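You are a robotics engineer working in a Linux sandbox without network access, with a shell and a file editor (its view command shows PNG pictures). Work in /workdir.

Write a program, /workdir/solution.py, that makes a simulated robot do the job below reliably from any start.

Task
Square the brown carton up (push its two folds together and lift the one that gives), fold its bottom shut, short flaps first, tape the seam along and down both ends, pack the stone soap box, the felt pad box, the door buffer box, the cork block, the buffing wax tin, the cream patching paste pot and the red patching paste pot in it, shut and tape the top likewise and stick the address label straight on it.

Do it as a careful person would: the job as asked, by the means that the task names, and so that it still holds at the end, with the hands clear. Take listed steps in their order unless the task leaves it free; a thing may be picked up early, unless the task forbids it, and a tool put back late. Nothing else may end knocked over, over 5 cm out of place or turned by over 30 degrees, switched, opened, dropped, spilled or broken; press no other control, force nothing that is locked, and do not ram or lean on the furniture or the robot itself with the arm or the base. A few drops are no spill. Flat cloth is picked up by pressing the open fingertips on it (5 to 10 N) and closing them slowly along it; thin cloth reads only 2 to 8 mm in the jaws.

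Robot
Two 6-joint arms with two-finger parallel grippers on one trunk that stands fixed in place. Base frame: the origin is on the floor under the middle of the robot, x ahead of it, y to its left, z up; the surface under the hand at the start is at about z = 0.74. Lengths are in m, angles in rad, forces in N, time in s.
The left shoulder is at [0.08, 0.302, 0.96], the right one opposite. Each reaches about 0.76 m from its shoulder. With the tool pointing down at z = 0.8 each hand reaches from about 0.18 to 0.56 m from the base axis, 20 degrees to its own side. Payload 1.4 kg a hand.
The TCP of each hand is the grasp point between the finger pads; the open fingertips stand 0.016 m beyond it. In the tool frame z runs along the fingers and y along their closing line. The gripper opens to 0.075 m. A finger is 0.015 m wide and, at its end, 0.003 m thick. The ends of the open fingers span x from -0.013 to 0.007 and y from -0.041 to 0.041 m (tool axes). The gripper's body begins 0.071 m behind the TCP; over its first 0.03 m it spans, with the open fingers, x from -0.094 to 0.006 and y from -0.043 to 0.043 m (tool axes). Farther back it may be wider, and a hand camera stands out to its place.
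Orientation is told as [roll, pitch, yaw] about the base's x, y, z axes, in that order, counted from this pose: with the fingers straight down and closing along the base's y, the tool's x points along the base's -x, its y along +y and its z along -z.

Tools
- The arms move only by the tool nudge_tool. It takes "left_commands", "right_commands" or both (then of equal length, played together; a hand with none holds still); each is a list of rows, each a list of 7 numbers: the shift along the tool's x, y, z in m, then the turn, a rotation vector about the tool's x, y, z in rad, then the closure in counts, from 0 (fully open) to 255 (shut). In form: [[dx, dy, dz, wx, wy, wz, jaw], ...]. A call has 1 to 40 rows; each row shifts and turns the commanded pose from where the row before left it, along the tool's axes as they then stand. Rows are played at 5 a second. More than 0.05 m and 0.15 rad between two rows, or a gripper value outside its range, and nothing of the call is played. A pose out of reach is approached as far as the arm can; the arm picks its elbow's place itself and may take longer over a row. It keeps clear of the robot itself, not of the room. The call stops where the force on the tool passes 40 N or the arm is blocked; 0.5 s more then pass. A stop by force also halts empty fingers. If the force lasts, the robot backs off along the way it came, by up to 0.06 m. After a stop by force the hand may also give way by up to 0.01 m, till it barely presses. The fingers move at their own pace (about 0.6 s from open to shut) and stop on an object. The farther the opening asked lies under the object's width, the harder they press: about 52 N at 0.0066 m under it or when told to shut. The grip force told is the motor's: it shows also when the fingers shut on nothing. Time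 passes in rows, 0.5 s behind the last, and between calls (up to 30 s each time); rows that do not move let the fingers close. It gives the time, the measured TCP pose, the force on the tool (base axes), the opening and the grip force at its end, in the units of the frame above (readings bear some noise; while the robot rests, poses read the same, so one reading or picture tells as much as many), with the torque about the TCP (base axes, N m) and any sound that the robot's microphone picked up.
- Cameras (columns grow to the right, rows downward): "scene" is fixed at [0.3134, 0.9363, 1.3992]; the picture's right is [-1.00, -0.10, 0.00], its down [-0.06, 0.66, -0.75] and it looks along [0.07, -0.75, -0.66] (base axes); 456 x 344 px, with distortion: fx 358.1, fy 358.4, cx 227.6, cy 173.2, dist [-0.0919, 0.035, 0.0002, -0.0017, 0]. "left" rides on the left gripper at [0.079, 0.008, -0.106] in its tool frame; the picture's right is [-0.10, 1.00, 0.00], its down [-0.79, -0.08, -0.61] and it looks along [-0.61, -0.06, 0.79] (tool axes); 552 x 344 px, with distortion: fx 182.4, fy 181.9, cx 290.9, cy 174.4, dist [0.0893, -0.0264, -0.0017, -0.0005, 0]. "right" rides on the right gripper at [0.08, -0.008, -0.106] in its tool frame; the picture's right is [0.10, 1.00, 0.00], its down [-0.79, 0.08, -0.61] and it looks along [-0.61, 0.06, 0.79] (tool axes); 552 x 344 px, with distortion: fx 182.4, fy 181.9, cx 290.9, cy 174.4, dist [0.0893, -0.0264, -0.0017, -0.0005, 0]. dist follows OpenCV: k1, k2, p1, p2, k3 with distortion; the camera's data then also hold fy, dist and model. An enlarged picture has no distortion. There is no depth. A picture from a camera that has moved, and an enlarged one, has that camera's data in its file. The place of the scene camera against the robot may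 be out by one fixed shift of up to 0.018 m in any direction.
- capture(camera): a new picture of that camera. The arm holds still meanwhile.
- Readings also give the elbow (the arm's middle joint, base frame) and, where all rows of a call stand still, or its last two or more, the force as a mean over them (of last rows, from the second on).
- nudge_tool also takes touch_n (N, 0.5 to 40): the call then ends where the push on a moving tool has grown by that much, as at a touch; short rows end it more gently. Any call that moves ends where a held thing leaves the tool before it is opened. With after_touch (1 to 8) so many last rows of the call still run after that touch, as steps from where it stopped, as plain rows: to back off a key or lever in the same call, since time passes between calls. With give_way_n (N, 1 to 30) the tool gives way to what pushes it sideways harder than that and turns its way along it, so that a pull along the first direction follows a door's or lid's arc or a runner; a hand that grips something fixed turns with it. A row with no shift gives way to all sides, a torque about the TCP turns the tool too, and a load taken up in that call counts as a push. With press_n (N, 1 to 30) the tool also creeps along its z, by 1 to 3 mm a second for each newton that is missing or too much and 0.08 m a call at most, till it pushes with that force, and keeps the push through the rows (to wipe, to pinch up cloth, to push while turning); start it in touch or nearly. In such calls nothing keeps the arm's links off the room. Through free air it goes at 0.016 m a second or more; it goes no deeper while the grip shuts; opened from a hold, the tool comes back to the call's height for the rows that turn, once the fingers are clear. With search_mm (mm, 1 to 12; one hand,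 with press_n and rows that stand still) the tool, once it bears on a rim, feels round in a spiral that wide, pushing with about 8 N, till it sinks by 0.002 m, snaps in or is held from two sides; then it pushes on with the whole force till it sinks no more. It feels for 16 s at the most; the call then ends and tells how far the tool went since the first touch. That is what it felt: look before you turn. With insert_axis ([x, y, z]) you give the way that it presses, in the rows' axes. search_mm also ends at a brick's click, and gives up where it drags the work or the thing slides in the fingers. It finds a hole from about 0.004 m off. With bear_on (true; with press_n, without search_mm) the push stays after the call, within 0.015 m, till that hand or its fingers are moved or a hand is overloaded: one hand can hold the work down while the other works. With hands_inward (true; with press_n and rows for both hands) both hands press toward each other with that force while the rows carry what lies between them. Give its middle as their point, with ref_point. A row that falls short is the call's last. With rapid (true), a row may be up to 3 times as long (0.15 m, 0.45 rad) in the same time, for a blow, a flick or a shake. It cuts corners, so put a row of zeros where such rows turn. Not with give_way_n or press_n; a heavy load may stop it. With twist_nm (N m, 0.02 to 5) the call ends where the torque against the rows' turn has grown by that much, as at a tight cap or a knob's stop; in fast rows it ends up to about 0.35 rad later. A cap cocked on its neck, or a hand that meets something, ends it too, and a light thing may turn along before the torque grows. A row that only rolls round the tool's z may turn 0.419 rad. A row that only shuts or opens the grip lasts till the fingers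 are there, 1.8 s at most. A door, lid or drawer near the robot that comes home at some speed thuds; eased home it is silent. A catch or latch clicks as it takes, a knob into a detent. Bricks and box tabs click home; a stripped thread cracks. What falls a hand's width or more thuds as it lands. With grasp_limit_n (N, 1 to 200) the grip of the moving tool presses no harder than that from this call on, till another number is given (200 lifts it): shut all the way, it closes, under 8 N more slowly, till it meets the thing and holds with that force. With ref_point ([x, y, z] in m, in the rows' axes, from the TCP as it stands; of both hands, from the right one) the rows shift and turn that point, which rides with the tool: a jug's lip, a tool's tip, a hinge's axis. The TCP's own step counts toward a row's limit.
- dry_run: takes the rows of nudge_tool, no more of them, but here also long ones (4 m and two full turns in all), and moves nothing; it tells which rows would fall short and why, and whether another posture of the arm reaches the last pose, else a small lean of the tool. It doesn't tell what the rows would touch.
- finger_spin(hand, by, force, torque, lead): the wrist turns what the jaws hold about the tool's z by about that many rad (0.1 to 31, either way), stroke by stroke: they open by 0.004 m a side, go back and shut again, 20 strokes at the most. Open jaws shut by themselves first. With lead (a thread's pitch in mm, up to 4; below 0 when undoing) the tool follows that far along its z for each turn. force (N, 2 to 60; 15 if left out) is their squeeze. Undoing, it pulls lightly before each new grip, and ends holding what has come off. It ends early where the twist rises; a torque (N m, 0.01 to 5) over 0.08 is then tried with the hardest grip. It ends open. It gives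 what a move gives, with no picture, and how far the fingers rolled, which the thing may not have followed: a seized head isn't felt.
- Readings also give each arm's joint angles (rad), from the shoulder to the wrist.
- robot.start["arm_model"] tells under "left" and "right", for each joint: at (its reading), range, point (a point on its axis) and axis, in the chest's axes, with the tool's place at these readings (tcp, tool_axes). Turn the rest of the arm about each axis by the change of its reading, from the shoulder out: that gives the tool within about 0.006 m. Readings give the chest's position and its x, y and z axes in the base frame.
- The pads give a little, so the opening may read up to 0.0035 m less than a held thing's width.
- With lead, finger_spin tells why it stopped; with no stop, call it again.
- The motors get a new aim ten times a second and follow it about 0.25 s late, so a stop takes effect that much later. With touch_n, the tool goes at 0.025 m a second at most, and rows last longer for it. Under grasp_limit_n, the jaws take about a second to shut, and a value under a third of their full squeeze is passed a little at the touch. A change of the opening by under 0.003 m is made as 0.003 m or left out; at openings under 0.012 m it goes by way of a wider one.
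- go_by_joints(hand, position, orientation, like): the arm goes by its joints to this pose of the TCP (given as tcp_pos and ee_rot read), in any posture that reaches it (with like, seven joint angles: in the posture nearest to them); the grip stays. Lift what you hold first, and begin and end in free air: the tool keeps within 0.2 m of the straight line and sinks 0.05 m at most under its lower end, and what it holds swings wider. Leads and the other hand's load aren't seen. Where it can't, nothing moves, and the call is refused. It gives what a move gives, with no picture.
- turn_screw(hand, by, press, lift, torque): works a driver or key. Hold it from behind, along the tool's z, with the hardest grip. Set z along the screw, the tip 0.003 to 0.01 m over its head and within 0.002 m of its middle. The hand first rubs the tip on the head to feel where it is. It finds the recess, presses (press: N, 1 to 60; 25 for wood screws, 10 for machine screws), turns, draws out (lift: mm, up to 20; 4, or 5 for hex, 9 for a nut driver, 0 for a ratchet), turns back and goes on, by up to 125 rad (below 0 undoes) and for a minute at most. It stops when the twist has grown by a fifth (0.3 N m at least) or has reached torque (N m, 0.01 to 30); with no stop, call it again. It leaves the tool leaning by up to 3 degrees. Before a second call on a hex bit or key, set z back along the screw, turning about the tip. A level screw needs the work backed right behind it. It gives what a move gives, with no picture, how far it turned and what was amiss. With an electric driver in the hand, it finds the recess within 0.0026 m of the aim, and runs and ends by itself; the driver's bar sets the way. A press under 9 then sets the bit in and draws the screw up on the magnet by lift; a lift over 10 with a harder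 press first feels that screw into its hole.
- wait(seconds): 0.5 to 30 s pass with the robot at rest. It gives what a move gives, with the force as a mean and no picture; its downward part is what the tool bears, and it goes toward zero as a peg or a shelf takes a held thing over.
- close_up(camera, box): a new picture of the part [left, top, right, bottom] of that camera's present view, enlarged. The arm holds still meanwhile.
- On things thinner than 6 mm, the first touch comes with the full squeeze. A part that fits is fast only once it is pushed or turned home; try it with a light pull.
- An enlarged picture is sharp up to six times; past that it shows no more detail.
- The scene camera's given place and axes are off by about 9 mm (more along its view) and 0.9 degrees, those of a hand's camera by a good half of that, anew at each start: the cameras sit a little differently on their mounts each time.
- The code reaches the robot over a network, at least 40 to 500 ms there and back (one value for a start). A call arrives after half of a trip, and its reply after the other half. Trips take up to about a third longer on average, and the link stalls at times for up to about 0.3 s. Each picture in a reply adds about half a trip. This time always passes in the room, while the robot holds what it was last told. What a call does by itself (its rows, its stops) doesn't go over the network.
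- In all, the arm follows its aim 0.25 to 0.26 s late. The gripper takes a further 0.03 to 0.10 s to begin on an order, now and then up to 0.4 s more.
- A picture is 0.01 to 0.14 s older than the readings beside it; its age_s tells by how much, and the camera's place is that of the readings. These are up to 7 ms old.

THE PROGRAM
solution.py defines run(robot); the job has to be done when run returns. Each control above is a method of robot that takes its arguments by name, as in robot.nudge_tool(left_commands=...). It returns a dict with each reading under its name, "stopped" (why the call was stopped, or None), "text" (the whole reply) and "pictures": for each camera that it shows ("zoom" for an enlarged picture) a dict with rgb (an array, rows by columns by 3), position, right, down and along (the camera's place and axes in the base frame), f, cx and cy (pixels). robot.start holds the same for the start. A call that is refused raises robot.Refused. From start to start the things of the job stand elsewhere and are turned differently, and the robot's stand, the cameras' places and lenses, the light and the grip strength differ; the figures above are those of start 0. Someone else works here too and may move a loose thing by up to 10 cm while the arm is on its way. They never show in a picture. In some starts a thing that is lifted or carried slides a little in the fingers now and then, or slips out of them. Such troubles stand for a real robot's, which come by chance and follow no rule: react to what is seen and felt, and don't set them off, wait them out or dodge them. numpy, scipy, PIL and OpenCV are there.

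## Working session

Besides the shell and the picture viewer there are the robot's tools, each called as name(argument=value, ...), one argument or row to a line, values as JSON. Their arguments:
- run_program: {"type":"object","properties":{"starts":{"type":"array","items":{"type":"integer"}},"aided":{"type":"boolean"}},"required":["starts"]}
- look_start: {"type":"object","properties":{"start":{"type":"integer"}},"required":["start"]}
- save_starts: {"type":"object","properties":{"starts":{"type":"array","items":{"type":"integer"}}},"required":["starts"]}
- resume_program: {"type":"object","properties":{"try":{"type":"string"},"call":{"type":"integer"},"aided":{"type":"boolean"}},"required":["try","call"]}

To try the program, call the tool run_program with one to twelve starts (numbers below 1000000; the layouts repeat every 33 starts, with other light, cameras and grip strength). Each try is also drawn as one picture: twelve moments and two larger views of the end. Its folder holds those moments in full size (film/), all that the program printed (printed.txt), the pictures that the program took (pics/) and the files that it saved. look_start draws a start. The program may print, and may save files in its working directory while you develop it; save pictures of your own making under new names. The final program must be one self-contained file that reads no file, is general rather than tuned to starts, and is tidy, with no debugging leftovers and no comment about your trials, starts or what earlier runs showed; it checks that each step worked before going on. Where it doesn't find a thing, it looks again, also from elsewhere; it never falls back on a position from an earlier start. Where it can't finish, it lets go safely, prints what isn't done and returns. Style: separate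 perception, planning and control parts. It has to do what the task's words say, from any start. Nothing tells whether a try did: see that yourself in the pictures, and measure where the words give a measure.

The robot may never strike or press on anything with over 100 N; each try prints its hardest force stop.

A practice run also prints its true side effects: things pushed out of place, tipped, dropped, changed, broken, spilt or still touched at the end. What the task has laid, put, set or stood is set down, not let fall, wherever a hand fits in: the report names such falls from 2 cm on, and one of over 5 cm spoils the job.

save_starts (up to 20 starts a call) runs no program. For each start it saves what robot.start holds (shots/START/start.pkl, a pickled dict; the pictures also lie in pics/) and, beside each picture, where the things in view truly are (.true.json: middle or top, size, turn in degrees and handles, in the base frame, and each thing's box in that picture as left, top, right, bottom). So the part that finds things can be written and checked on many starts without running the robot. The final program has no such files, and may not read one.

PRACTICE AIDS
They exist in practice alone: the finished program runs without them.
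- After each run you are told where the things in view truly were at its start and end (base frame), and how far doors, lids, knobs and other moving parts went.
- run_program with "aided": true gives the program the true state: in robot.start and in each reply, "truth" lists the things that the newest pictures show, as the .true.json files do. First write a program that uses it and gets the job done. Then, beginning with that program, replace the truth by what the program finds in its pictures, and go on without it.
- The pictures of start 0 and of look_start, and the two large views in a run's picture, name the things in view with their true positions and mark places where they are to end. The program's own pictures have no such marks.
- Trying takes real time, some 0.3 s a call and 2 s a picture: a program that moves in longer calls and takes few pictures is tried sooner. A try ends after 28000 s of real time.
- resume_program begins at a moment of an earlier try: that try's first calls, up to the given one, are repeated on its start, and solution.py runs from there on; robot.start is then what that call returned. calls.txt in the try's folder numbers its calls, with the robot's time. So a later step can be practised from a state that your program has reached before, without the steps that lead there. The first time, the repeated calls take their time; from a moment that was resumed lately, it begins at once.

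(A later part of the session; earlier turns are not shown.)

```bash
cd /workdir; ls; wc -l src/*; cat solution.py; cat dev/dbg.py; cat dev/build.py
```

```text
dev
pics
runs
shots
solution.py
src
start0
tmp
    18 src/00_head.py
   205 src/10_geometry.py
   169 src/15_things.py
   279 src/20_control.py
   198 src/30_calibration.py
   451 src/40_eyes.py
   439 src/50_planning.py
   319 src/60_job.py
   406 src/70_flow.py
  2484 total
import sys; sys.path.insert(0,'/workdir/dev')
from dbg import *
def run(robot):
    steps(robot,0,11)
import time,pickle,os,sys,json,traceback
import job
from job import *
np.set_printoptions(precision=4,suppress=True,linewidth=200)
_log=[None]
def log(*a):
    if _log[0] is None: _log[0]=open('log.txt','a')
    print(*a,file=_log[0],flush=True)
class D: cv=[];sounds=True;n=0;T={};all=[];tag='';keep=True;verbose=False;split=0;strict=True;when=lambda fr:True;fix=(.009,.001,1.2)
_call=Rig.call;_look=Rig.look;_play=Rig.play
def note(r):
    for t in r.get('truth',[]):
        t=dict(t)
        for k in ('centre','top'):
            if k in t: t[k]=(about_z(rad(D.fix[2]))@t[k]+[D.fix[0],D.fix[1],0]).round(4).tolist()
        if 'yaw' in t: t['yaw']+=D.fix[2]
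        D.T[t['name'].replace('brown carton ','')]=dict(t,n=D.n)
    if 'truth' in r: D.all=r['truth']
def call(s,tool,**k):
    r=_call(s,tool,**k);D.n+=1;note(r)
    for l in r.get('text','').split('\n'):
        if l and ':' not in l[:45] and 'joints allow' not in l and tool not in('capture','close_up'): log(f'    #{D.n} NOTE',l)
    if r.get('heard') and D.sounds and set(str(r['heard']).replace(',','').split())-{'rip'}: log(f'    #{D.n} heard',r['heard'])
    return r
def look(s,camera,box=None):
    v=_look(s,camera,box)
    if D.keep:
        os.makedirs('v',exist_ok=True);nm=f"v/{D.n:03d}_{camera[0]}{'z' if box is not None else ''}_{sys._getframe(2).f_code.co_name[:8]}"
        cv2.imwrite(nm+'.png',v.rgb[...,::-1]);pickle.dump((v,D.all),open(nm+'.pkl','wb'));v.name=nm
    return v
def caller():
    fr=sys._getframe(2)
    while fr.f_code.co_name in('go','attempt','<listcomp>','settle','<lambda>'): fr=fr.f_back
    return fr
def play(s,*paths,**k):
    fr=caller();tag=fr.f_code.co_name
    for p in paths:
        m=min(reach_margin(p.hand,r[0]) for r in p.rows)
        if m<0: log('  !! margin',tag,fr.f_lineno,p.hand,round(m,2),[np.degrees(solve_arm(p.hand,r[0])[0]).round() for r in p.rows if reach_margin(p.hand,r[0])==m][0])
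    n=max(len(p.rows) for p in paths)
    if D.split and n>2*D.split and D.verbose and tag in D.verbose and D.when(fr) and sys._getframe(1).f_code.co_name!='go':
        import copy
        for i in range(0,n,D.split):
            qs=[copy.copy(p) for p in paths]
            for q in qs: q.rows=q.rows[i:i+D.split] or q.rows[-1:]
            _play(s,*qs,**k)
            if tag=='roll':
                L=fr.f_locals;p,R=s.pose('right');q=p+R@on_gun(*ROLLER_AT)-L['carton'].centre
                log('   roller %.0f %.0f %.0f'%(q@L['carton'].left*1e3,q@L['carton'].far*1e3,(q[2]+BENCH-L['top'])*1e3),s.reply.get('heard'),np.round(s.reply['right_wrist_force']))
            else: D.each(s,f' .{i+D.split}',[p.hand for p in paths])
        return
    try: _play(s,*paths,**k)
    except Stopped as e:
        log(f'  STOP #{D.n} {tag}:{fr.f_lineno}',str(e)[:150]);show(s,'   ',[p.hand for p in paths]);raise
    if tag=='push_folds':
        L=fr.f_locals
        if 'at_fold' not in L: D.pf=['z%.1f'%(s.miss('right')[2]*1e3)]
        elif s.arms['right'].push.any(): D.pf.append('%s s%.0f'%((s.miss('right')*1e3).round().astype(int),L['span']()*1e3))
    if tag=='roll' and 'top' in fr.f_locals:
        L=fr.f_locals;p,R=s.pose('right');q=p+R@on_gun(*ROLLER_AT)-L['carton'].centre
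        tag='roll %.0f %.0f %.0f'%(q@L['carton'].left*1e3,q@L['carton'].far*1e3,(q[2]+BENCH-L['top'])*1e3)
    if D.verbose is True or D.verbose and tag.split()[0] in D.verbose and D.when(fr): show(s,tag,[p.hand for p in paths],True)
D.each=lambda *a:show(*a)
Rig.call=call;Rig.look=look;Rig.play=play
def state():
    o=[]
    for k,t in D.T.items():
        if t['n']>=D.n and 'now' in t and abs(t['now'])>2.5 and 'wall' not in k and not('bottom' in k and abs(t['now']-90)<1): o.append(f"{''.join(w[0] for w in k.split())}={t['now']:.0f}")
    if any(k.endswith('wall') and t['n']>=D.n for k,t in D.T.items()) and abs(shear())>3: o.append(f'W={90-shear():.1f}')
    t=D.T.get('brown carton')
    if t and t['n']>=D.n: o.append(f"|{[round(x*1000) for x in t['centre']]} y{t['yaw']:.0f} t{t['tilt']}")
    return ' '.join(sorted(o))
def show(g,tag='',hands=HANDS,st=True):
    o=f"#{D.n} t={g.reply['clock']:.0f} {tag}"
    for h in hands:
        p,R=g.pose(h)
        o+=f" {h[0].upper()}{(p*1000).round().astype(int).tolist()} e{(g.miss(h)*1000).round().astype(int).tolist()} F{np.round(g.reply[h+'_wrist_force']).astype(int).tolist()} w{g.width(h)*1000:.0f}"
    log((o+(' '+state() if st else '')).replace(', ',','))
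def ckpt(obj,name):
    g=obj if isinstance(obj,Rig) else obj.rig
    rb,rp=g.robot,g.reply;g.robot=None;g.reply={k:v for k,v in rp.items() if k!='pictures'}
    pickle.dump((obj,D.n,D.T,D.all,D.fix),open(f'ck_{name}.pkl','wb'));g.robot,g.reply=rb,rp
    log('CKPT',name,'call',D.n,'t',rp['clock'])
def restore(robot,path):
    obj,D.n,D.T,D.all,D.fix=pickle.load(open('/workdir/runs/'+path,'rb'))
    (obj if isinstance(obj,Rig) else obj.rig).robot=robot
    return remap(obj)
def shear():
    ws=[(v['n'],v['now'] if 'back' not in k else 180-v['now']) for k,v in D.T.items() if k.endswith('wall')]
    return 90-max(ws)[1]
def t_flat():
    t=D.T['brown carton'];return Place(t['centre'],t['yaw']+90)
def t_lying():
    t=D.T['brown carton'];p=Place(t['centre'],wrap(t['yaw']+90,180));return Place(p.at(-0.0765*sind(shear())),p.yaw)
def t_stand():
    t=D.T['brown carton'];sh=shear();a=wrap(t['yaw']+90,180);fr=np.array(t['centre']);i=np.array(D.T['inside']['top'])
    s=np.sign((i-fr)@heading(a));return Place(fr+s*0.0765*heading(a-sh),a-sh/2)
def t_gun():
    t=D.T['red tape gun'];p=Place(t['centre'],t['yaw']);return Place(p.at(0.008,0.033),p.yaw)
def zoom(g,point,half,cam='scene'):
    v=g.lenses[cam] if cam=='scene' else g.look(cam)
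    u=v.project(np.array(point,float));r=half*v.lens[0,0]/norm(point-v.position);H,W=v.rgb.shape[:2]
    return g.look(cam,[max(0,u[0]-r*1.3),max(0,u[1]-r),min(W,u[0]+r*1.3),min(H,u[1]+r)])
def edge(c,d): return Place(c.at(0,d),c.yaw)
def t_up():
    t=D.T['brown carton'];a=t['yaw']+90
    return Place(np.array(t['centre'])-.0765*heading(a-shear()*0),a)
def fmt(p): return '(%.0f,%.0f,%.1f)'%(p.centre[0]*1e3,p.centre[1]*1e3,p.yaw)
def tplace(t): return Place(about_z(rad(D.fix[2]))@t['centre']+[D.fix[0],D.fix[1],0],t['yaw']+D.fix[2]+90*(t['size'][0]<t['size'][1]))
def t_inside(c):
    o=[]
    for t in D.all:
        if any(w in t['name'] for w in('box','pot','tin','cork')):
            p=about_z(rad(D.fix[2]))@t['centre']+[D.fix[0],D.fix[1],0]-c.centre
            if norm(p[:2])<.13: o.append('%s(%.0f,%.0f,%.0f y%.0f t%d)'%(t['name'][:4],p@c.left*1e3,p@c.far*1e3,(p[2]-t['size'][2]/2)*1e3,wrap(t['yaw']+D.fix[2]-c.yaw-90*(t['size'][0]>=t['size'][1]),180),t['tilt']))
    return ' '.join(o)
def align(j):
    "rigid shift from truth to the robot's frame, from the goods as found"
    a,b=[],[]
    for g in GOODS[:5]:
        if g.name in D.T: a.append(D.T[g.name]['centre']);b.append(j.places[g].centre)
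    if 'red tape gun' in D.T: a.append(t_gun().centre);b.append(j.places['gun'].centre)
    if len(a)<3: return
    a,b=np.array(a)[:,:2],np.array(b)[:,:2];ca,cb=a.mean(0),b.mean(0);H=(a-ca).T@(b-cb);th=np.arctan2(H[0,1]-H[1,0],H[0,0]+H[1,1])
    R=about_z(th)[:2,:2];sh=cb-R@ca;D.fix=(*sh,np.degrees(th));D.T={}
    log('fix',np.round(D.fix,4),'res',(np.linalg.norm(a@R.T+sh-b,axis=1)*1e3).round())
def wrapm(cls,name,before=None,after=None):
    f=getattr(cls,name)
    def w(s,*a,**k):
        if before: before(s,*a,**k)
        r=f(s,*a,**k)
        if after: after(s,r,*a,**k)
        return r
    w.__name__=name;setattr(cls,name,w)
def t_carton(c):
    try:
        t=D.T['brown carton']
        if t['n']<D.n-1: return '?'
        if c.lying: p=Place(t['centre'],c.place.yaw+wrap(t['yaw']+90-c.place.yaw,180));q=p.centre-c.place.centre
        else:
            a=c.place.yaw+wrap(t['yaw']+90-c.place.yaw,180);q=np.array(t['centre'])-c.place.centre;s=np.sign(q@c.place.far);p=Place(t['centre'],a);q=q-s*.0765*p.far
        return 'err(%.0f,%.0f,%.1f)'%(q@c.place.left*1e3,q@c.place.far*1e3,p.yaw-c.place.yaw)
    except Exception as e: return repr(e)
_fc=job.fit_carton
def fc(carton,sights,*a):
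    c,f=_fc(carton,sights,*a);D.fits.append(f'{f.score:.2f}/e{f.edges:.2f}/v{f.in_view:.2f}')
    if D.keep and hasattr(sights[0].view,'name'): pickle.dump((carton,a,c,[x.view.name for x in sights],[x.bench_tone for x in sights],D.T,D.fix),open(f'v/fit_{D.n:03d}_{len(D.fits)}.pk','wb'))
    return c,f
D.fits=[];job.fit_carton=fc
def after_see(j,r,*a,**k):
    c=j.carton
    log(f"#{D.n} t={j.rig.reply['clock']:.0f} see<{sys._getframe(2).f_code.co_name}",c.end,'lying'*c.lying,fmt(c.place),' '.join(f'{k[0]}{v:.0f}' for k,v in c.angles.items() if v),*D.fits,t_carton(c),state());D.fits=[]
wrapm(Job,'see_carton',None,after_see)
_fit=job.fit;_fn=job.fit_near
def report(f):
    fr=sys._getframe(2);n=fr.f_code.co_name;L=fr.f_locals
    if n=='still_there': log(f"#{D.n} still {str(L['thing'])[:9]} {f.score:.2f}/v{f.in_view:.2f}",fmt(f.place),'d%.0f,%.0f z%.0f'%(norm(f.place.centre-L['old'].centre)*1e3,f.place.yaw-L['old'].yaw,f.rise*1e3))
    if n in('in_slot','label_lies'): log(f"#{D.n} {n} {f.score:.2f}/v{f.in_view:.2f}",'d%.0f,%.0f'%(norm(f.place.centre-L['place'].centre)*1e3,f.place.yaw-L['place'].yaw))
    if n=='take_label': log(f"#{D.n} feeder {f.score:.2f} tilt",L['tilt'],'skew',L['skew'])
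    return f
job.fit=lambda *a:report(_fit(*a));job.fit_near=lambda *a:report(_fn(*a))
_tc=job.tape_cover
def tc(c,s,side):
    r=_tc(c,s,side);D.cv.append(round(r,2))
    if side==-1: log(f'#{D.n} cover',D.cv);D.cv=[]
    if D.keep: pickle.dump((c,[s.view.name],[s.bench_tone]),open(f'v/cover_{D.n:03d}_{s.view.camera[0]}.pk','wb'))
    return r
job.tape_cover=tc
wrapm(Job,'search',lambda j,t:log(f'#{D.n} SEARCH',t),lambda j,r,t:log(f'#{D.n}  found',r,fmt(j.places[t]) if t in j.places else 'gone'))
wrapm(Hands,'back_off',lambda h:log(f'#{D.n} back_off'))
wrapm(Hands,'push_folds',None,lambda h,r,f,rise:log(f'#{D.n} push_folds',rise,bool(r),*D.pf,state()))
wrapm(Hands,'lift_good',None,lambda h,r,g,p:log(f'#{D.n} lift',g.good.name[:9],r,'w%.0f'%(h.rig.width('left')*1e3),'turn%d p%d r%d a%d s%d'%(g.turn,g.pitch,g.roll,g.askew,g.shift*1e3)))
wrapm(Hands,'lift_gun',None,lambda h,r,*a:log(f'#{D.n} lift gun',r,'w%.0f'%(h.rig.width('right')*1e3)))
STEPS='survey make_room square_up stand_up fold_shut tape turn_over pack fold_shut tape put_gun_back stick_label'.split()
def steps(robot,first=0,last=99,ck=None):
    "run steps first..last of the job with a checkpoint after each"
    if ck: j=restore(robot,ck)
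    else: D.fix=(0,0,0);note(robot.start);j=Job(robot)
    for i,nm in list(enumerate(STEPS))[first:last+1]:
        keep=D.keep;D.keep=keep and i>0
        try: j.carry_out(getattr(j,nm))
        except Exception as e:
            log('FAILED',i,nm,repr(e),''.join(traceback.format_tb(e.__traceback__)[-3:])[-500:] if not isinstance(e,Trouble) else '',*D.fits);D.fits=[];j.rig.look('scene');j.let_go();return j
        D.keep=keep
        if i==0: align(j);log(*[str(t)[:5]+fmt(p) for t,p in j.places.items()],'bench',fmt(j.bench))
        if nm=='pack': log(t_inside(j.carton.place))
        ckpt(j,f'{i:02d}')
    if last>=11: j.let_go()
    return j
def clamp_each(s,tag,hs):
    t=D.T['brown carton'];yaw=t['yaw']+90;tl=t['tilt'];c=np.array(t['centre'])
    ax=-heading(yaw)*cosd(tl)+Z*sind(tl);up=heading(yaw)*sind(tl)+Z*cosd(tl);lf=heading(yaw+90)
    log(tag,*[(np.array([ax,up,lf])@(s.tip(h)-c)*1e3).round().astype(int) for h in HANDS],*[(s.miss(h)*1e3).round().astype(int) for h in HANDS],*[np.round(s.reply[h+'_wrist_force']).astype(int) for h in HANDS],state())
def remap(j):
    by={g.name:g for g in GOODS}
    for d in(j.places,j.hands.blocks):
        for k in list(d):
            if isinstance(k,Good): d[by[k.name]]=d.pop(k)
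    return j
import glob,sys
src=''.join(open(f).read() for f in sorted(glob.glob('/workdir/src/*.py')))
open('/workdir/dev/job.py','w').write(src.rstrip()+'\n')
if 'final' in sys.argv: open('/workdir/solution.py','w').write(src.rstrip()+'\n')
```

```bash
cd /workdir; cat src/70_flow.py src/60_job.py | cut -c1-200 | head -c 29500
```

```text
def until(done, move, tries, complaint):
    """Repeat a move, which looks at what it has done, until that is as it should be."""
    for _ in range(tries):
        if done():
            return
        move()
    if not done():
        raise Trouble(complaint)


class Job:
    """The steps of the job. Each does what is left of it, looks at the result, and tries again where that falls short."""

    def __init__(self, robot):
        self.rig = Rig(robot)
        self.hands = Hands(self.rig)
        self.places = {}                                  # of the goods on the bench, the flat carton, the gun and the label
        self.eyes = self.bench = self.board = self.stations = self.carton = self.gun_home = self.gun_spot = None

    def note(self, thing, place):
        """Remember where a thing is; with None, that it isn't on the bench."""
        self.places.pop(thing, None)
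        self.hands.blocks.pop(thing, None)
        if place:
            self.places[thing], self.hands.blocks[thing] = place, block_of(thing, place)

    def blocks_but(self, *things):
        return [block for thing, block in self.hands.blocks.items() if thing not in things]

    def loose_goods(self):
        return [good for good in GOODS if good in self.places]

    # Mishaps ----------------------------------------------------------------------------------------------------------

    def carry_out(self, step):
        """Do a step, and go on with it after a halt."""
        stop = None
        for _ in range(5):
            try:
                if stop:
                    self.recover(stop)
                return step()
            except Stopped as halt:
                stop = halt
        raise stop

    def attempt(self, move, *arguments):
        """Make a move whose result is looked at anyway, recovering if it is halted."""
        try:
            return move(*arguments)
        except Stopped as stop:
            return self.recover(stop)

    def recover(self, stop):
        """Back off, put what the hands hold back where it came from, and find what they have dropped."""
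        lost = isinstance(stop, Dropped) and self.hands.emptied(stop.hand)
        if lost:
            self.note(lost.thing, Place(self.rig.tip(stop.hand), 0))
        self.hands.back_off()
        self.put_back()
        if lost:
            self.find(lost.thing)

    def put_back(self):
        for hand, hold in list(self.hands.held.items()):
            self.set_down(hand, hold.place, hold.pose)

    def set_down(self, hand, place, pose):
        thing = self.hands.held[hand].thing
        try:
            self.hands.set_down(hand, pose)
        finally:
            if hand not in self.hands.held:
                self.note(thing, place)

    def let_go(self):
        """Put down what a hand still holds, and take both hands clear."""
        for move in (self.hands.back_off, self.put_back, lambda: self.hands.go(**ASIDE)):
            try:
                move()
            except (Trouble, self.rig.robot.Refused) as trouble:
                print(f'While letting go: {trouble}.')

    # Looking ----------------------------------------------------------------------------------------------------------

    def survey(self):
        """Calibrate the arms on a look round, and find the things in its pictures."""
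        rig = self.rig
        calibration = Calibration(rig.arms)
        for poses in [[(pose[:3], facing(0, *pose[3:])) for pose in pair] for pair in SURVEY] + [REST.values()]:
            self.hands.go(OPEN, **dict(zip(HANDS, poses)))
            for hand in HANDS:
                calibration.add(rig.look(hand))
                if sum(mark[0] == hand for mark in calibration.marks) < 4:
                    calibration.add_fingers(rig.look(hand, FINGER_BOX))
        if calibration.solve() > 0.0015:
            raise Trouble("the hand cameras' pictures of the bench don't agree")
        for hand in HANDS:
            rig.arms[hand].goal = rig.pose(hand)
        self.eyes = Eyes(rig, calibration.views)
        self.take_stock([self.eyes.sight_of(view) for view in calibration.views])

    def take_stock(self, sights):
        self.bench, self.board = find_bench(sights), find_board(sights)
        if self.board:
            self.hands.blocks['board'] = self.board
        self.stations = Stations(self.bench, self.board.front if self.board else np.inf)
        for thing, place in find_things(FIGURES, sights, self.room_for(*FIGURES), 0.72).items():
            self.note(thing, place)
        for thing in FIGURES:
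            if thing not in self.places:
                self.find(thing)

    def room_for(self, *things):
        """A test of points: on the bench, not behind the leaflet, and not where another thing is."""
        others = [place.centre for thing, place in self.places.items() if thing not in things]

        def allowed(points):
            tests = [self.bench.inside(points) > -0.005, *(np.linalg.norm(points - other, axis=-1) > 0.03 for other in others)]
            return np.all(tests + ([self.board.behind.level_distances(points) > 0] if self.board else []), 0)

        return allowed

    def search(self, thing):
        """Look for a thing where it last was, from several sides, and then all over the bench. Returns whether it is found."""
        hand, other = HANDS[::-1] if thing in ('gun', 'label') else HANDS
        poses = view_poses(hand, self.places[thing].centre, 0.38, 25) if thing in self.places else []
        poses += [view_poses(hand, np.array([x, y * SIDE[hand], BENCH]), 0.38, 25)[0] for x, y in SEARCH_POINTS]
        self.hands.go(**{other: ASIDE[other]})
        sights = []
        for pose, enough in zip(poses, [0.85] * 2 + [0.72] * (len(poses) - 3) + [0.6]):
            self.attempt(lambda: self.hands.go(0, **{hand: pose}))
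            sights.append(self.eyes.look(hand))
            place = find_things([thing], sights, self.room_for(thing), enough).get(thing)
            if place:
                self.note(thing, None if thing in GOODS and self.carton and self.carton.encloses(place) else place)
                return True
        return False

    def find(self, thing):
        if not self.search(thing):
            raise Trouble(f"the {thing} can't be found")

    def still_there(self, thing, *hands, reach=0.02):
        """Look at a thing from where these hands are. Returns how it fits if it is as it was, and else finds it anew."""
        figure, old = FIGURES[thing], self.places[thing]
        found = (fit_near if thing in GOODS else fit)(figure.shape, [self.eyes.look(hand) for hand in hands], old, reach,
                                                      min(figure.swing, 15))
        if not found.beats(0.66):
            return self.find(thing)
        self.note(thing, found.place)
        return found if found.place.near(old, 0.02, 10) else None

    def see_carton(self, *expected, **flaps):
        """Find the carton in the best fitting of the expected states; flaps gives ranges for angles that aren't known."""
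        self.note('flat', None)
        blocks = {('carton', i): carton.block() for i, carton in enumerate(expected)}
        self.hands.blocks.pop('carton', None)
        self.hands.blocks.update(blocks)
        middle = expected[0].place.at(z=(BENCH + expected[0].block().top) / 2)
        for poses, radius in zip(LOOKOUTS, (0.22, 0.33, 0.33)):
            self.attempt(lambda: self.hands.go(0, **poses))
            sights = [self.eyes.look(hand, middle, radius) for hand in HANDS]
            for reach, swing in ((0.035, 14), (0.13, 45)):
                carton, found = max((fit_carton(carton, sights, reach, swing, flaps) for carton in expected),
                                    key=lambda pair: pair[1].score)
                if found.edges > 0.45:
                    for name in blocks:
                        del self.hands.blocks[name]
                    self.carton, self.hands.blocks['carton'] = carton, carton.block()
                    return sights
        raise Trouble("the carton can't be made out")

    # The goods and the gun --------------------------------------------------------------------------------------------

    def move_good(self, good, to_pack, keep_clear=()):
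        """Pack a good, or set it down where it is handier and off these blocks.

        Returns False if there is no way to do that now; else the good's place, or its being gone, tells how it went."""
        blocks, spot = self.blocks_but(good), None
        grasp = find_grasp(good, self.places[good], blocks, to_pack)
        if grasp and not to_pack:
            spot = find_spot(grasp, self.stations.spots, blocks, list(keep_clear), True)
            spot = spot or keep_clear and find_spot(grasp, self.stations.spots, blocks, list(keep_clear), False)
        if not grasp or not (to_pack or spot):
            return False
        self.attempt(self.carry_good, grasp, spot)
        if to_pack:
            self.see_carton(self.carton)
        return True

    def carry_good(self, grasp, spot):
        good, hands = grasp.good, self.hands
        hands.go(grasp.opening, left=hover('left', grasp.taking(self.places[good])))
        self.rig.settle('left')
        found = self.still_there(good, 'left')
        if not (found and fits(grasp.taking(found.place), grasp.opening, self.blocks_but(good), 0.003) and hands.lift_good(grasp, found)):
            return
        self.note(good, None)
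        if spot:
            self.set_down('left', *spot)
            return
        hands.put_in(grasp, self.carton.place)
        if not in_slot(good, SLOTS[good].place(self.carton.place), SLOTS[good].floor, self.eyes.look('left')):
            self.search(good)

    def take_gun(self, to_work):
        def take():
            self.hands.go(GUN_OPENING, right=shifted(handle_pose(self.places['gun'], to_work), Z * 0.09))
            if self.still_there('gun', 'right') and self.hands.lift_gun(self.places['gun'], to_work):
                self.gun_home = self.gun_home or self.places['gun']
                self.note('gun', None)

        until(lambda: 'right' in self.hands.held, take, 5, "the tape gun can't be taken up")

    def move_gun(self, place):
        def move():
            self.take_gun(False)
            self.set_down('right', place, handle_pose(place, False))
            self.still_there('gun', 'right')

        until(lambda: self.places['gun'].near(place, 0.018, 10), move, 3, "the tape gun can't be laid in its place")

    def make_room(self):
        """Lay the gun aside so that it can be taken up for work, and clear the middle of the bench of goods."""
        self.gun_spot = self.gun_spot or find_gun_spot(self.bench, self.blocks_but('gun'))
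        if self.gun_spot is None:
            raise Trouble('there is no room to turn the tape gun')
        self.move_gun(self.gun_spot)
        self.hands.go(right=ASIDE['right'])
        zones = [self.stations.room] + [block_of('flat', self.places['flat'].toward(self.stations.flat, part)) for part in (0.3, 0.65)]

        def in_the_way():
            return [good for good in GOODS
                    if min(zone.level_distances(good.outline(self.places[good], BENCH)).min() for zone in zones) < 0.003]

        until(lambda: not in_the_way(), lambda: any(self.move_good(good, False, zones) for good in in_the_way()), 14,
              "the goods can't be cleared out of the carton's way")

    # The carton -------------------------------------------------------------------------------------------------------

    def bring_flat(self):
        """Slide the flat carton to where both hands reach its folds."""
        end = self.stations.flat

        def see():
            self.hands.go(0, **REST)
            self.still_there('flat', *HANDS, reach=0.05)

        def drag():
            start = self.places['flat']
            self.hands.go(0, **{hand: within_reach(hand, shifted(drag_way(hand, start, end)[0], Z * 0.1)) for hand in HANDS})
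            self.attempt(self.hands.drag_flat, start, end)
            self.note('flat', end)
            see()

        see()
        until(lambda: self.places['flat'].near(end, 0.022, 6), drag, 6, "the flat carton can't be brought within reach")
        return self.places['flat']

    def square_up(self):
        rises = iter((0, -0.002, 0.002, -0.001, -0.0035, 0.001, 0.0035))

        def raise_walls():
            flat = self.bring_flat()
            at_fold = self.attempt(self.hands.push_folds, flat, next(rises))
            if at_fold:
                self.attempt(self.hands.raise_walls, flat, at_fold)
                self.see_carton(Carton(flat.moved(FLAT_WALL + 0.012), 'bottom', True))

        until(lambda: self.carton, raise_walls, 7, 'neither fold gives')
        self.keep_square()

    def keep_square(self):
        """Bend the lying tube's walls past square again for as long as they lean."""
        def bend():
            shear = self.carton.angles['shear']
            flat = self.carton.place.moved(-FLAT_WALL - HALF_WIDTH * sind(shear))
            at_fold = fold_way(flat, 0)
            self.hands.go(FOLD_OPENING, left=ASIDE['left'], right=shifted(at_fold(90 + shear), Z * 0.03 - flat.left * 0.02))
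            self.rig.play(self.rig.path('right').line(at_fold(90 + shear), step=0.01).hold(2, push=-Z * 4))
            self.attempt(self.hands.set_walls, flat, at_fold, 90 + shear)
            self.see_carton(self.carton.changed(flat.moved(FLAT_WALL)))

        until(lambda: self.carton.angles['shear'] > -7, bend, 3, "the carton doesn't stay square")

    def roll(self, after):
        """A quarter turn away from the robot."""
        def turn():
            if self.carton.lying:
                self.keep_square()
            self.attempt(self.hands.clamp, roll_steps(self.carton, after.place))
            self.see_carton(after, self.carton)

        until(lambda: self.carton.lying == after.lying, turn, 4, "the carton can't be turned over")

    def stand_up(self):
        self.roll(Carton(self.stations.fold, 'bottom', False))

    def turn_over(self):
        if self.carton.end == 'bottom':
            self.roll(Carton(self.stations.lying, 'top', True))
        self.roll(Carton(self.stations.pack, 'top', False))

    def slide_to(self, place, distance=0.015, degrees=6):
        def slide():
            self.attempt(self.hands.clamp, slide_steps(self.carton, place))
            self.see_carton(self.carton.changed(place), self.carton)

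        until(lambda: self.carton.place.near(place, distance, degrees), slide, 5, "the carton can't be slid into place")

    def fold(self, flaps, station, peak, seconds, rest, enough):
        """At a station, bend two flaps to a peak, from which they spring back to about rest, until both stay past enough."""
        def bend():
            self.slide_to(*station)
            self.attempt(self.hands.fold_pair, self.carton, flaps == SHORT_FLAPS, peak, seconds)
            self.see_carton(self.carton.changed(**dict.fromkeys(flaps, rest)),
                            **dict.fromkeys(flaps, (min(rest - 25, 0), max(rest + 25, 0))))

        until(lambda: all(self.carton.angles[name] / enough > 1 for name in flaps), bend, 3, "the flaps don't stay where they are bent")

    def fold_shut(self):
        self.fold(SHORT_FLAPS, (self.stations.fold if self.carton.end == 'bottom' else self.stations.pack, 0.03, 9), 151, 20, 90, 78)
        self.fold(LONG_FLAPS, (self.stations.tape,), 92, 4, 52, 35)

    def tape(self):
        def lay_tape():
            self.slide_to(self.stations.tape, 0.03, 10)
            carton = self.carton
            self.hands.go(left=ASIDE['left'])
            if not self.places['gun'].near(self.gun_spot, 0.03, 15):
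                self.move_gun(self.gun_spot)
            self.take_gun(True)
            self.attempt(self.hands.run_tape, carton.place, RIM[carton.end] + CARD / 2)
            self.attempt(self.put_back)
            self.see_carton(carton.changed(far=90, near=90), carton.changed(far=55, near=55))

        until(lambda: self.carton.is_shut() and self.taped(), lay_tape, 3, "the tape doesn't lie along the seam and down both ends")

    def taped(self):
        carton = self.carton
        self.hands.go(left=REST['left'], right=end_view(carton.place))
        left, right = [self.eyes.look(hand, carton.place.at(0.05 * SIDE[hand], 0, RIM[carton.end] - 0.02), 0.16) for hand in HANDS]
        return min(max(tape_cover(carton, sight, 0) for sight in (left, right)),
                   tape_cover(carton, left, 1), tape_cover(carton, right, -1)) > 0.7

    def pack(self):
        def pack_one():
            self.slide_to(self.stations.pack, 0.03, 9)
            loose = self.loose_goods()
            ready = [good for good in loose if SLOTS[good].on not in loose]
            if not (any(self.move_good(good, True) or self.move_good(good, False) for good in ready) or
                    any(self.move_good(good, False) for good in loose if good not in ready)):
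                raise Trouble('some goods are out of reach: ' + ', '.join(map(str, loose)))

        self.fold(SHORT_FLAPS, (self.stations.pack,), -90, 6, -50, -30)
        until(lambda: not self.loose_goods(), pack_one, 24, "the goods can't all be packed")

    def put_gun_back(self):
        self.slide_to(label_plan(self.places['label'], self.stations.labels)[0])
        self.move_gun(self.gun_home)

    def take_label(self):
        """Peel the label off its feeder. Returns how far the fingers are skewed on it."""
        for _ in range(4):
            self.slide_to(label_plan(self.places['label'], self.stations.labels)[0])
            self.hands.go(LABEL_OPENING, right=view_poses('right', self.places['label'].at(z=FEEDER_TOP), 0.2, 30)[0])
            if not self.still_there('label', 'right'):
                continue
            label = self.places['label']
            _, tilt, skew = label_plan(label, [self.carton.place])
            self.hands.peel_label(label, peel_way(label, tilt, skew))
            if not fit(FIGURES['label'].shape, [self.eyes.look('right')], label, 0.012, 5).beats(0.8):
                return skew
            self.hands.emptied('right')
        raise Trouble("the label can't be taken")

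    def stick_label(self):
        if not self.label_lies(self.see_carton(self.carton), 0.05, 40):
            skew = self.take_label()
            self.attempt(self.hands.lay_label, self.carton.place, lay_way(self.carton.place, skew))
        self.attempt(self.hands.rub_label, self.carton.place)
        if not self.label_lies(self.see_carton(self.carton), 0.03, 8):
            raise Trouble("the label doesn't lie straight on the carton")

    def label_lies(self, sights, distance, degrees):
        place = Place(self.carton.place.at(0, LABEL_ACROSS), self.carton.place.yaw + 90)
        found = fit(label_figure(RIM['top'] + CARD).shape, sights, place, 0.05, 40)
        return found.beats(0.66) and found.place.near(place, distance, degrees)


def run(robot):
    job = Job(robot)
    steps = [('find the things', job.survey), ('make room', job.make_room), ('square the carton up', job.square_up),
             ('stand it up', job.stand_up), ('fold its bottom shut', job.fold_shut), ('tape the bottom', job.tape),
             ('turn it over', job.turn_over), ('pack it', job.pack), ('fold its top shut', job.fold_shut),
             ('tape the top', job.tape), ('put the tape gun back', job.put_gun_back), ('stick the label on', job.stick_label)]
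    for i, (_, step) in enumerate(steps):
        try:
            job.carry_out(step)
        except (Trouble, robot.Refused) as trouble:
            print(f'Stopped: {trouble}. Not done: ' + ', '.join(what for what, _ in steps[i:]) + '.')
            break
    job.let_go()

# ======================================================================================================================
# The job
# ======================================================================================================================

class Hold:
    """What a hand holds, balls that cover it, and how it was taken: its place, the hand's pose and its opening."""

    def __init__(self, thing, hull, place, pose, opening):
        self.thing, self.hull, self.place, self.pose, self.opening = thing, hull, place, pose, opening


class Hands:
    """The single moves of the job. Each raises Stopped where the robot is halted."""

    def __init__(self, rig):
        self.rig = rig
        self.blocks = {}      # what stands on the bench
        self.held = {}        # the Hold of each hand that has one

    def travel(self, hand, pose, opening=None):
        """A path through free air to this pose, round the things on the bench."""
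        path = self.rig.path(hand)
        hull = hand_hull(max(path.opening, opening or 0, self.rig.width(hand)))
        if hand in self.held:
            hull = np.vstack([hull, self.held[hand].hull])
        for via in clear_way(hand, path.pose, pose, hull, [TRUNK, *self.blocks.values()]):
            path.swing(via, opening=opening, push=ZERO)
        return path

    def go(self, opening=None, **poses):
        """Through free air to these poses, starting anew where the way is cut short."""
        for tries_left in (2, 1, 0):
            try:
                return self.rig.play(*[self.travel(hand, pose, opening) for hand, pose in poses.items()])
            except Stopped as stop:
                if isinstance(stop, Dropped) or not tries_left:
                    raise

    def emptied(self, hand):
        self.rig.arms[hand].carried, self.rig.arms[hand].push_point = [], TIP
        return self.held.pop(hand, None)

    def set_down(self, hand, pose):
        """Set what a hand holds down with the hand at this pose, and let go of it."""
        rig = self.rig
        self.go(**{hand: hover(hand, pose)})
        rig.settle(hand, tolerance=0.003)
        rig.play(rig.path(hand).line(pose, step=0.008))
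        opening = self.emptied(hand).opening
        rig.play(rig.path(hand).hold(2).hold(3, opening=opening).line(hover(hand, hover(hand, pose)), step=0.02))

    def back_off(self):
        """After a stop: ease all pushes, let go of the carton, and draw the hands back from it."""
        rig = self.rig
        for hand in HANDS:
            path = rig.path(hand)
            pinching = hand not in self.held and path.opening < rig.width(hand) - 0.001
            path.hold(3, push=ZERO, opening=0.04 if pinching else None)
            if path.pose[0][2] < 1.0:
                path.line(within_reach(hand, shifted(backed(path.pose, 0.03), Z * 0.03)), step=0.012)
            try:
                rig.play(path, grasp_limit_n=FULL_GRIP)
            except Stopped:
                continue

    def drag_flat(self, start, end):
        rig = self.rig
        paths = []
        for hand in HANDS:
            way = drag_way(hand, start, end)
            path = rig.path(hand).line(shifted(way[0], Z * 0.012)).line(way[0], rows=2).hold(2, push=-Z * 5)
            for pose in way[1:]:
                path.line(pose, rows=1 + int(norm(end.centre - start.centre) / 0.1))
            paths.append(path.hold().hold(push=ZERO).by(Z * 0.06))
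        rig.play(*paths)

    def push_folds(self, flat, rise):
        """Push the folds together and lift the right one half way. Returns its poses by angle, or None if it didn't give."""
        rig = self.rig
        stop = with_point(flat.at(FLAT_HALF + 0.008, 0, BENCH), facing(flat.yaw, 0, -35), TIP + Y * 0.003)
        beside = shifted(fold_way(flat, -FOLD_HEIGHT)(2), -flat.left * 0.014)

        def span():
            return norm(rig.tip('left') - rig.tip('right'))

        rig.play(self.travel('left', shifted(stop, Z * 0.04), 0).line(stop, rows=4).hold(2, push=-Z * 3),
                 self.travel('right', shifted(beside, Z * 0.04), FOLD_OPENING).line(beside, rows=4).hold(2, push=-Z * 5))
        at_fold = fold_way(flat.moved(0.012), np.clip(rig.miss('right')[2], -0.006, 0.004) + 0.002 + rise)
        rig.play(rig.path('right').hold(push=ZERO).line(shifted(at_fold(2), -flat.left * 0.024), rows=2)
                 .by(flat.left * 0.004, rows=2))
        rig.settle('right', tolerance=0.001)
        rig.play(rig.path('right').line(shifted(at_fold(2), flat.left * 0.014), rows=8))
        rig.play(rig.path('left').hold(3, push=-Z * 2 - flat.left * 7),
                 rig.path('right').line(at_fold(2), rows=3, push=flat.left * 7))
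        flat_span, gave = span(), False
        if rig.miss('right') @ flat.left < 0.009:
            left, right = rig.path('left'), rig.path('right')
            for angle, squeeze in ((2, 14), (2, 21), (3, 28), (4, 30), (6, 30), (8, 28), (10, 24), (12, 20), (14, 17),
                                   (17, 14), (21, 11), (25, 9), (30, 8), (35, 7), (40, 7), (45, 7)):
                left.hold(push=-Z * 2 - flat.left * squeeze)
                right.through([at_fold(angle)], push=flat.left * squeeze - Z * np.interp(angle, [10, 40], [0, 2]))
            rig.play(left, right)
            gave = 0.014 < flat_span - span() < 0.04
        if gave:
            return at_fold
        rig.play(rig.path('left').hold(8, push=ZERO).by(flat.left * 0.01 + Z * 0.04),
                 rig.path('right').line(shifted(at_fold(4), -flat.left * 0.005), rows=8, push=ZERO).by(-flat.left * 0.02)
                 .by(Z * 0.04))
        return None

    def raise_walls(self, flat, at_fold):
        """Go on from half way until the walls stand, take the left hand away and set them."""
        rig = self.rig
        left, right = rig.path('left'), rig.path('right')
        for angle in range(50, 95, 5):
            squeeze = np.interp(angle, [45, 60, 90], [6, 4, 2.5])
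            left.hold(push=-Z * 2 - flat.left * squeeze)
            right.through([at_fold(angle)], push=flat.left * squeeze - Z * np.interp(angle, [40, 80], [2, 6]))
        rig.play(left, right)
        rig.play(rig.path('left').by(flat.left * 0.015 + Z * 0.01, rows=3, push=ZERO).by(flat.left * 0.06 + Z * 0.14))
        self.set_walls(flat, at_fold, 90)

    def set_walls(self, flat, at_fold, first):
        """Hold the walls past square until their creases have set."""
        rig = self.rig
        rig.play(rig.path('right').through([at_fold(angle) for angle in np.arange(first + 5, OVERBEND + 3, 4.8)], push=-Z * 4))
        rig.wait(15)
        right = rig.path('right').through([at_fold(angle) for angle in np.linspace(OVERBEND, 100, 8)], push=-Z * 2)
        rig.play(right.hold(2, push=ZERO).by(Z * 0.03 - flat.left * 0.02, step=0.012))

    def clamp(self, steps):
        """Take the carton by its end walls between the fingertips of both hands, and move it through the steps."""
        rig = self.rig
        ways = clamp_ways(steps)
        outward = {hand: steps[0][0].left * SIDE[hand] for hand in HANDS}
        self.go(0, **{hand: within_reach(hand, shifted(ways[hand][0], outward[hand] * 0.03 + Z * 0.05)) for hand in HANDS})
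        rig.play(*[rig.path(hand).line(shifted(ways[hand][0], outward[hand] * 0.015)) for hand in HANDS])
        rig.settle(*HANDS)
        rig.play(*[rig.path(hand).line(ways[hand][0], rows=3).hold(4, push=-outward[hand] * SQUEEZE) for hand in HANDS])
        paths = {hand: rig.path(hand) for hand in HANDS}
        for left, right in zip(ways['left'][1:], ways['right'][1:]):
            inward = unit(right[0] + right[1] @ TIP - left[0] - left[1] @ TIP) * SQUEEZE
            paths['left'].through([left], push=inward)
            paths['right'].through([right], push=-inward)
        for hand, path in paths.items():
            path.hold(2).hold(3, push=ZERO).by(steps[-1][0].left * SIDE[hand] * 0.018, rows=3)
            path.line(within_reach(hand, shifted(path.pose, Z * 0.06 + steps[-1][0].left * SIDE[hand] * 0.007)))
        rig.play(*paths.values())

    def fold_pair(self, carton, short, peak, seconds):
        """Both hands bend two opposite flaps together, so that their pushes cancel, and hold them to set the creases.

        The arms are much softer than the creases are even, so each push is adjusted to how far its flap has come."""
        rig = self.rig
        rests = [carton.angles[name] for name in (SHORT_FLAPS if short else LONG_FLAPS)]
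        rest = min(rests) if peak > 0 else max(rests)
        sense, last = np.sign(peak - rest), abs(peak - rest)
        flaps = {hand: Flap(hand, carton.place, RIM[carton.end], short, rest, sense) for hand in HANDS}
        effort = {hand: 1.0 for hand in HANDS}

        def along(hand, turns, shares):
            path = rig.path(hand)
            for turn, share in zip(turns, shares):
                pose, push = flaps[hand].touch(turn)
                path.through([pose], push=push * share * effort[hand])
            return path

        first = {hand: shifted(flaps[hand].touch(0)[0], flaps[hand].outward * sense * 0.018) for hand in HANDS}
        self.go(0, **{hand: shifted(first[hand], Z * 0.045) for hand in HANDS})
        rig.play(*[rig.path(hand).line(first[hand]) for hand in HANDS])
        rig.settle(*HANDS)
        rig.play(*[rig.path(hand).line(flaps[hand].touch(0)[0], rows=3) for hand in HANDS])
        aimed, target = 0, 20
        for _ in range(16):
            turns = np.linspace(aimed, target, int(abs(target - aimed) / 5) + 2)[1:]
            rig.play(*[along(hand, turns, np.ones(len(turns))) for hand in HANDS])
            aimed = target
            reached = {hand: flaps[hand].turn_at(rig.tip(hand), aimed) for hand in HANDS}
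            behind = m
```

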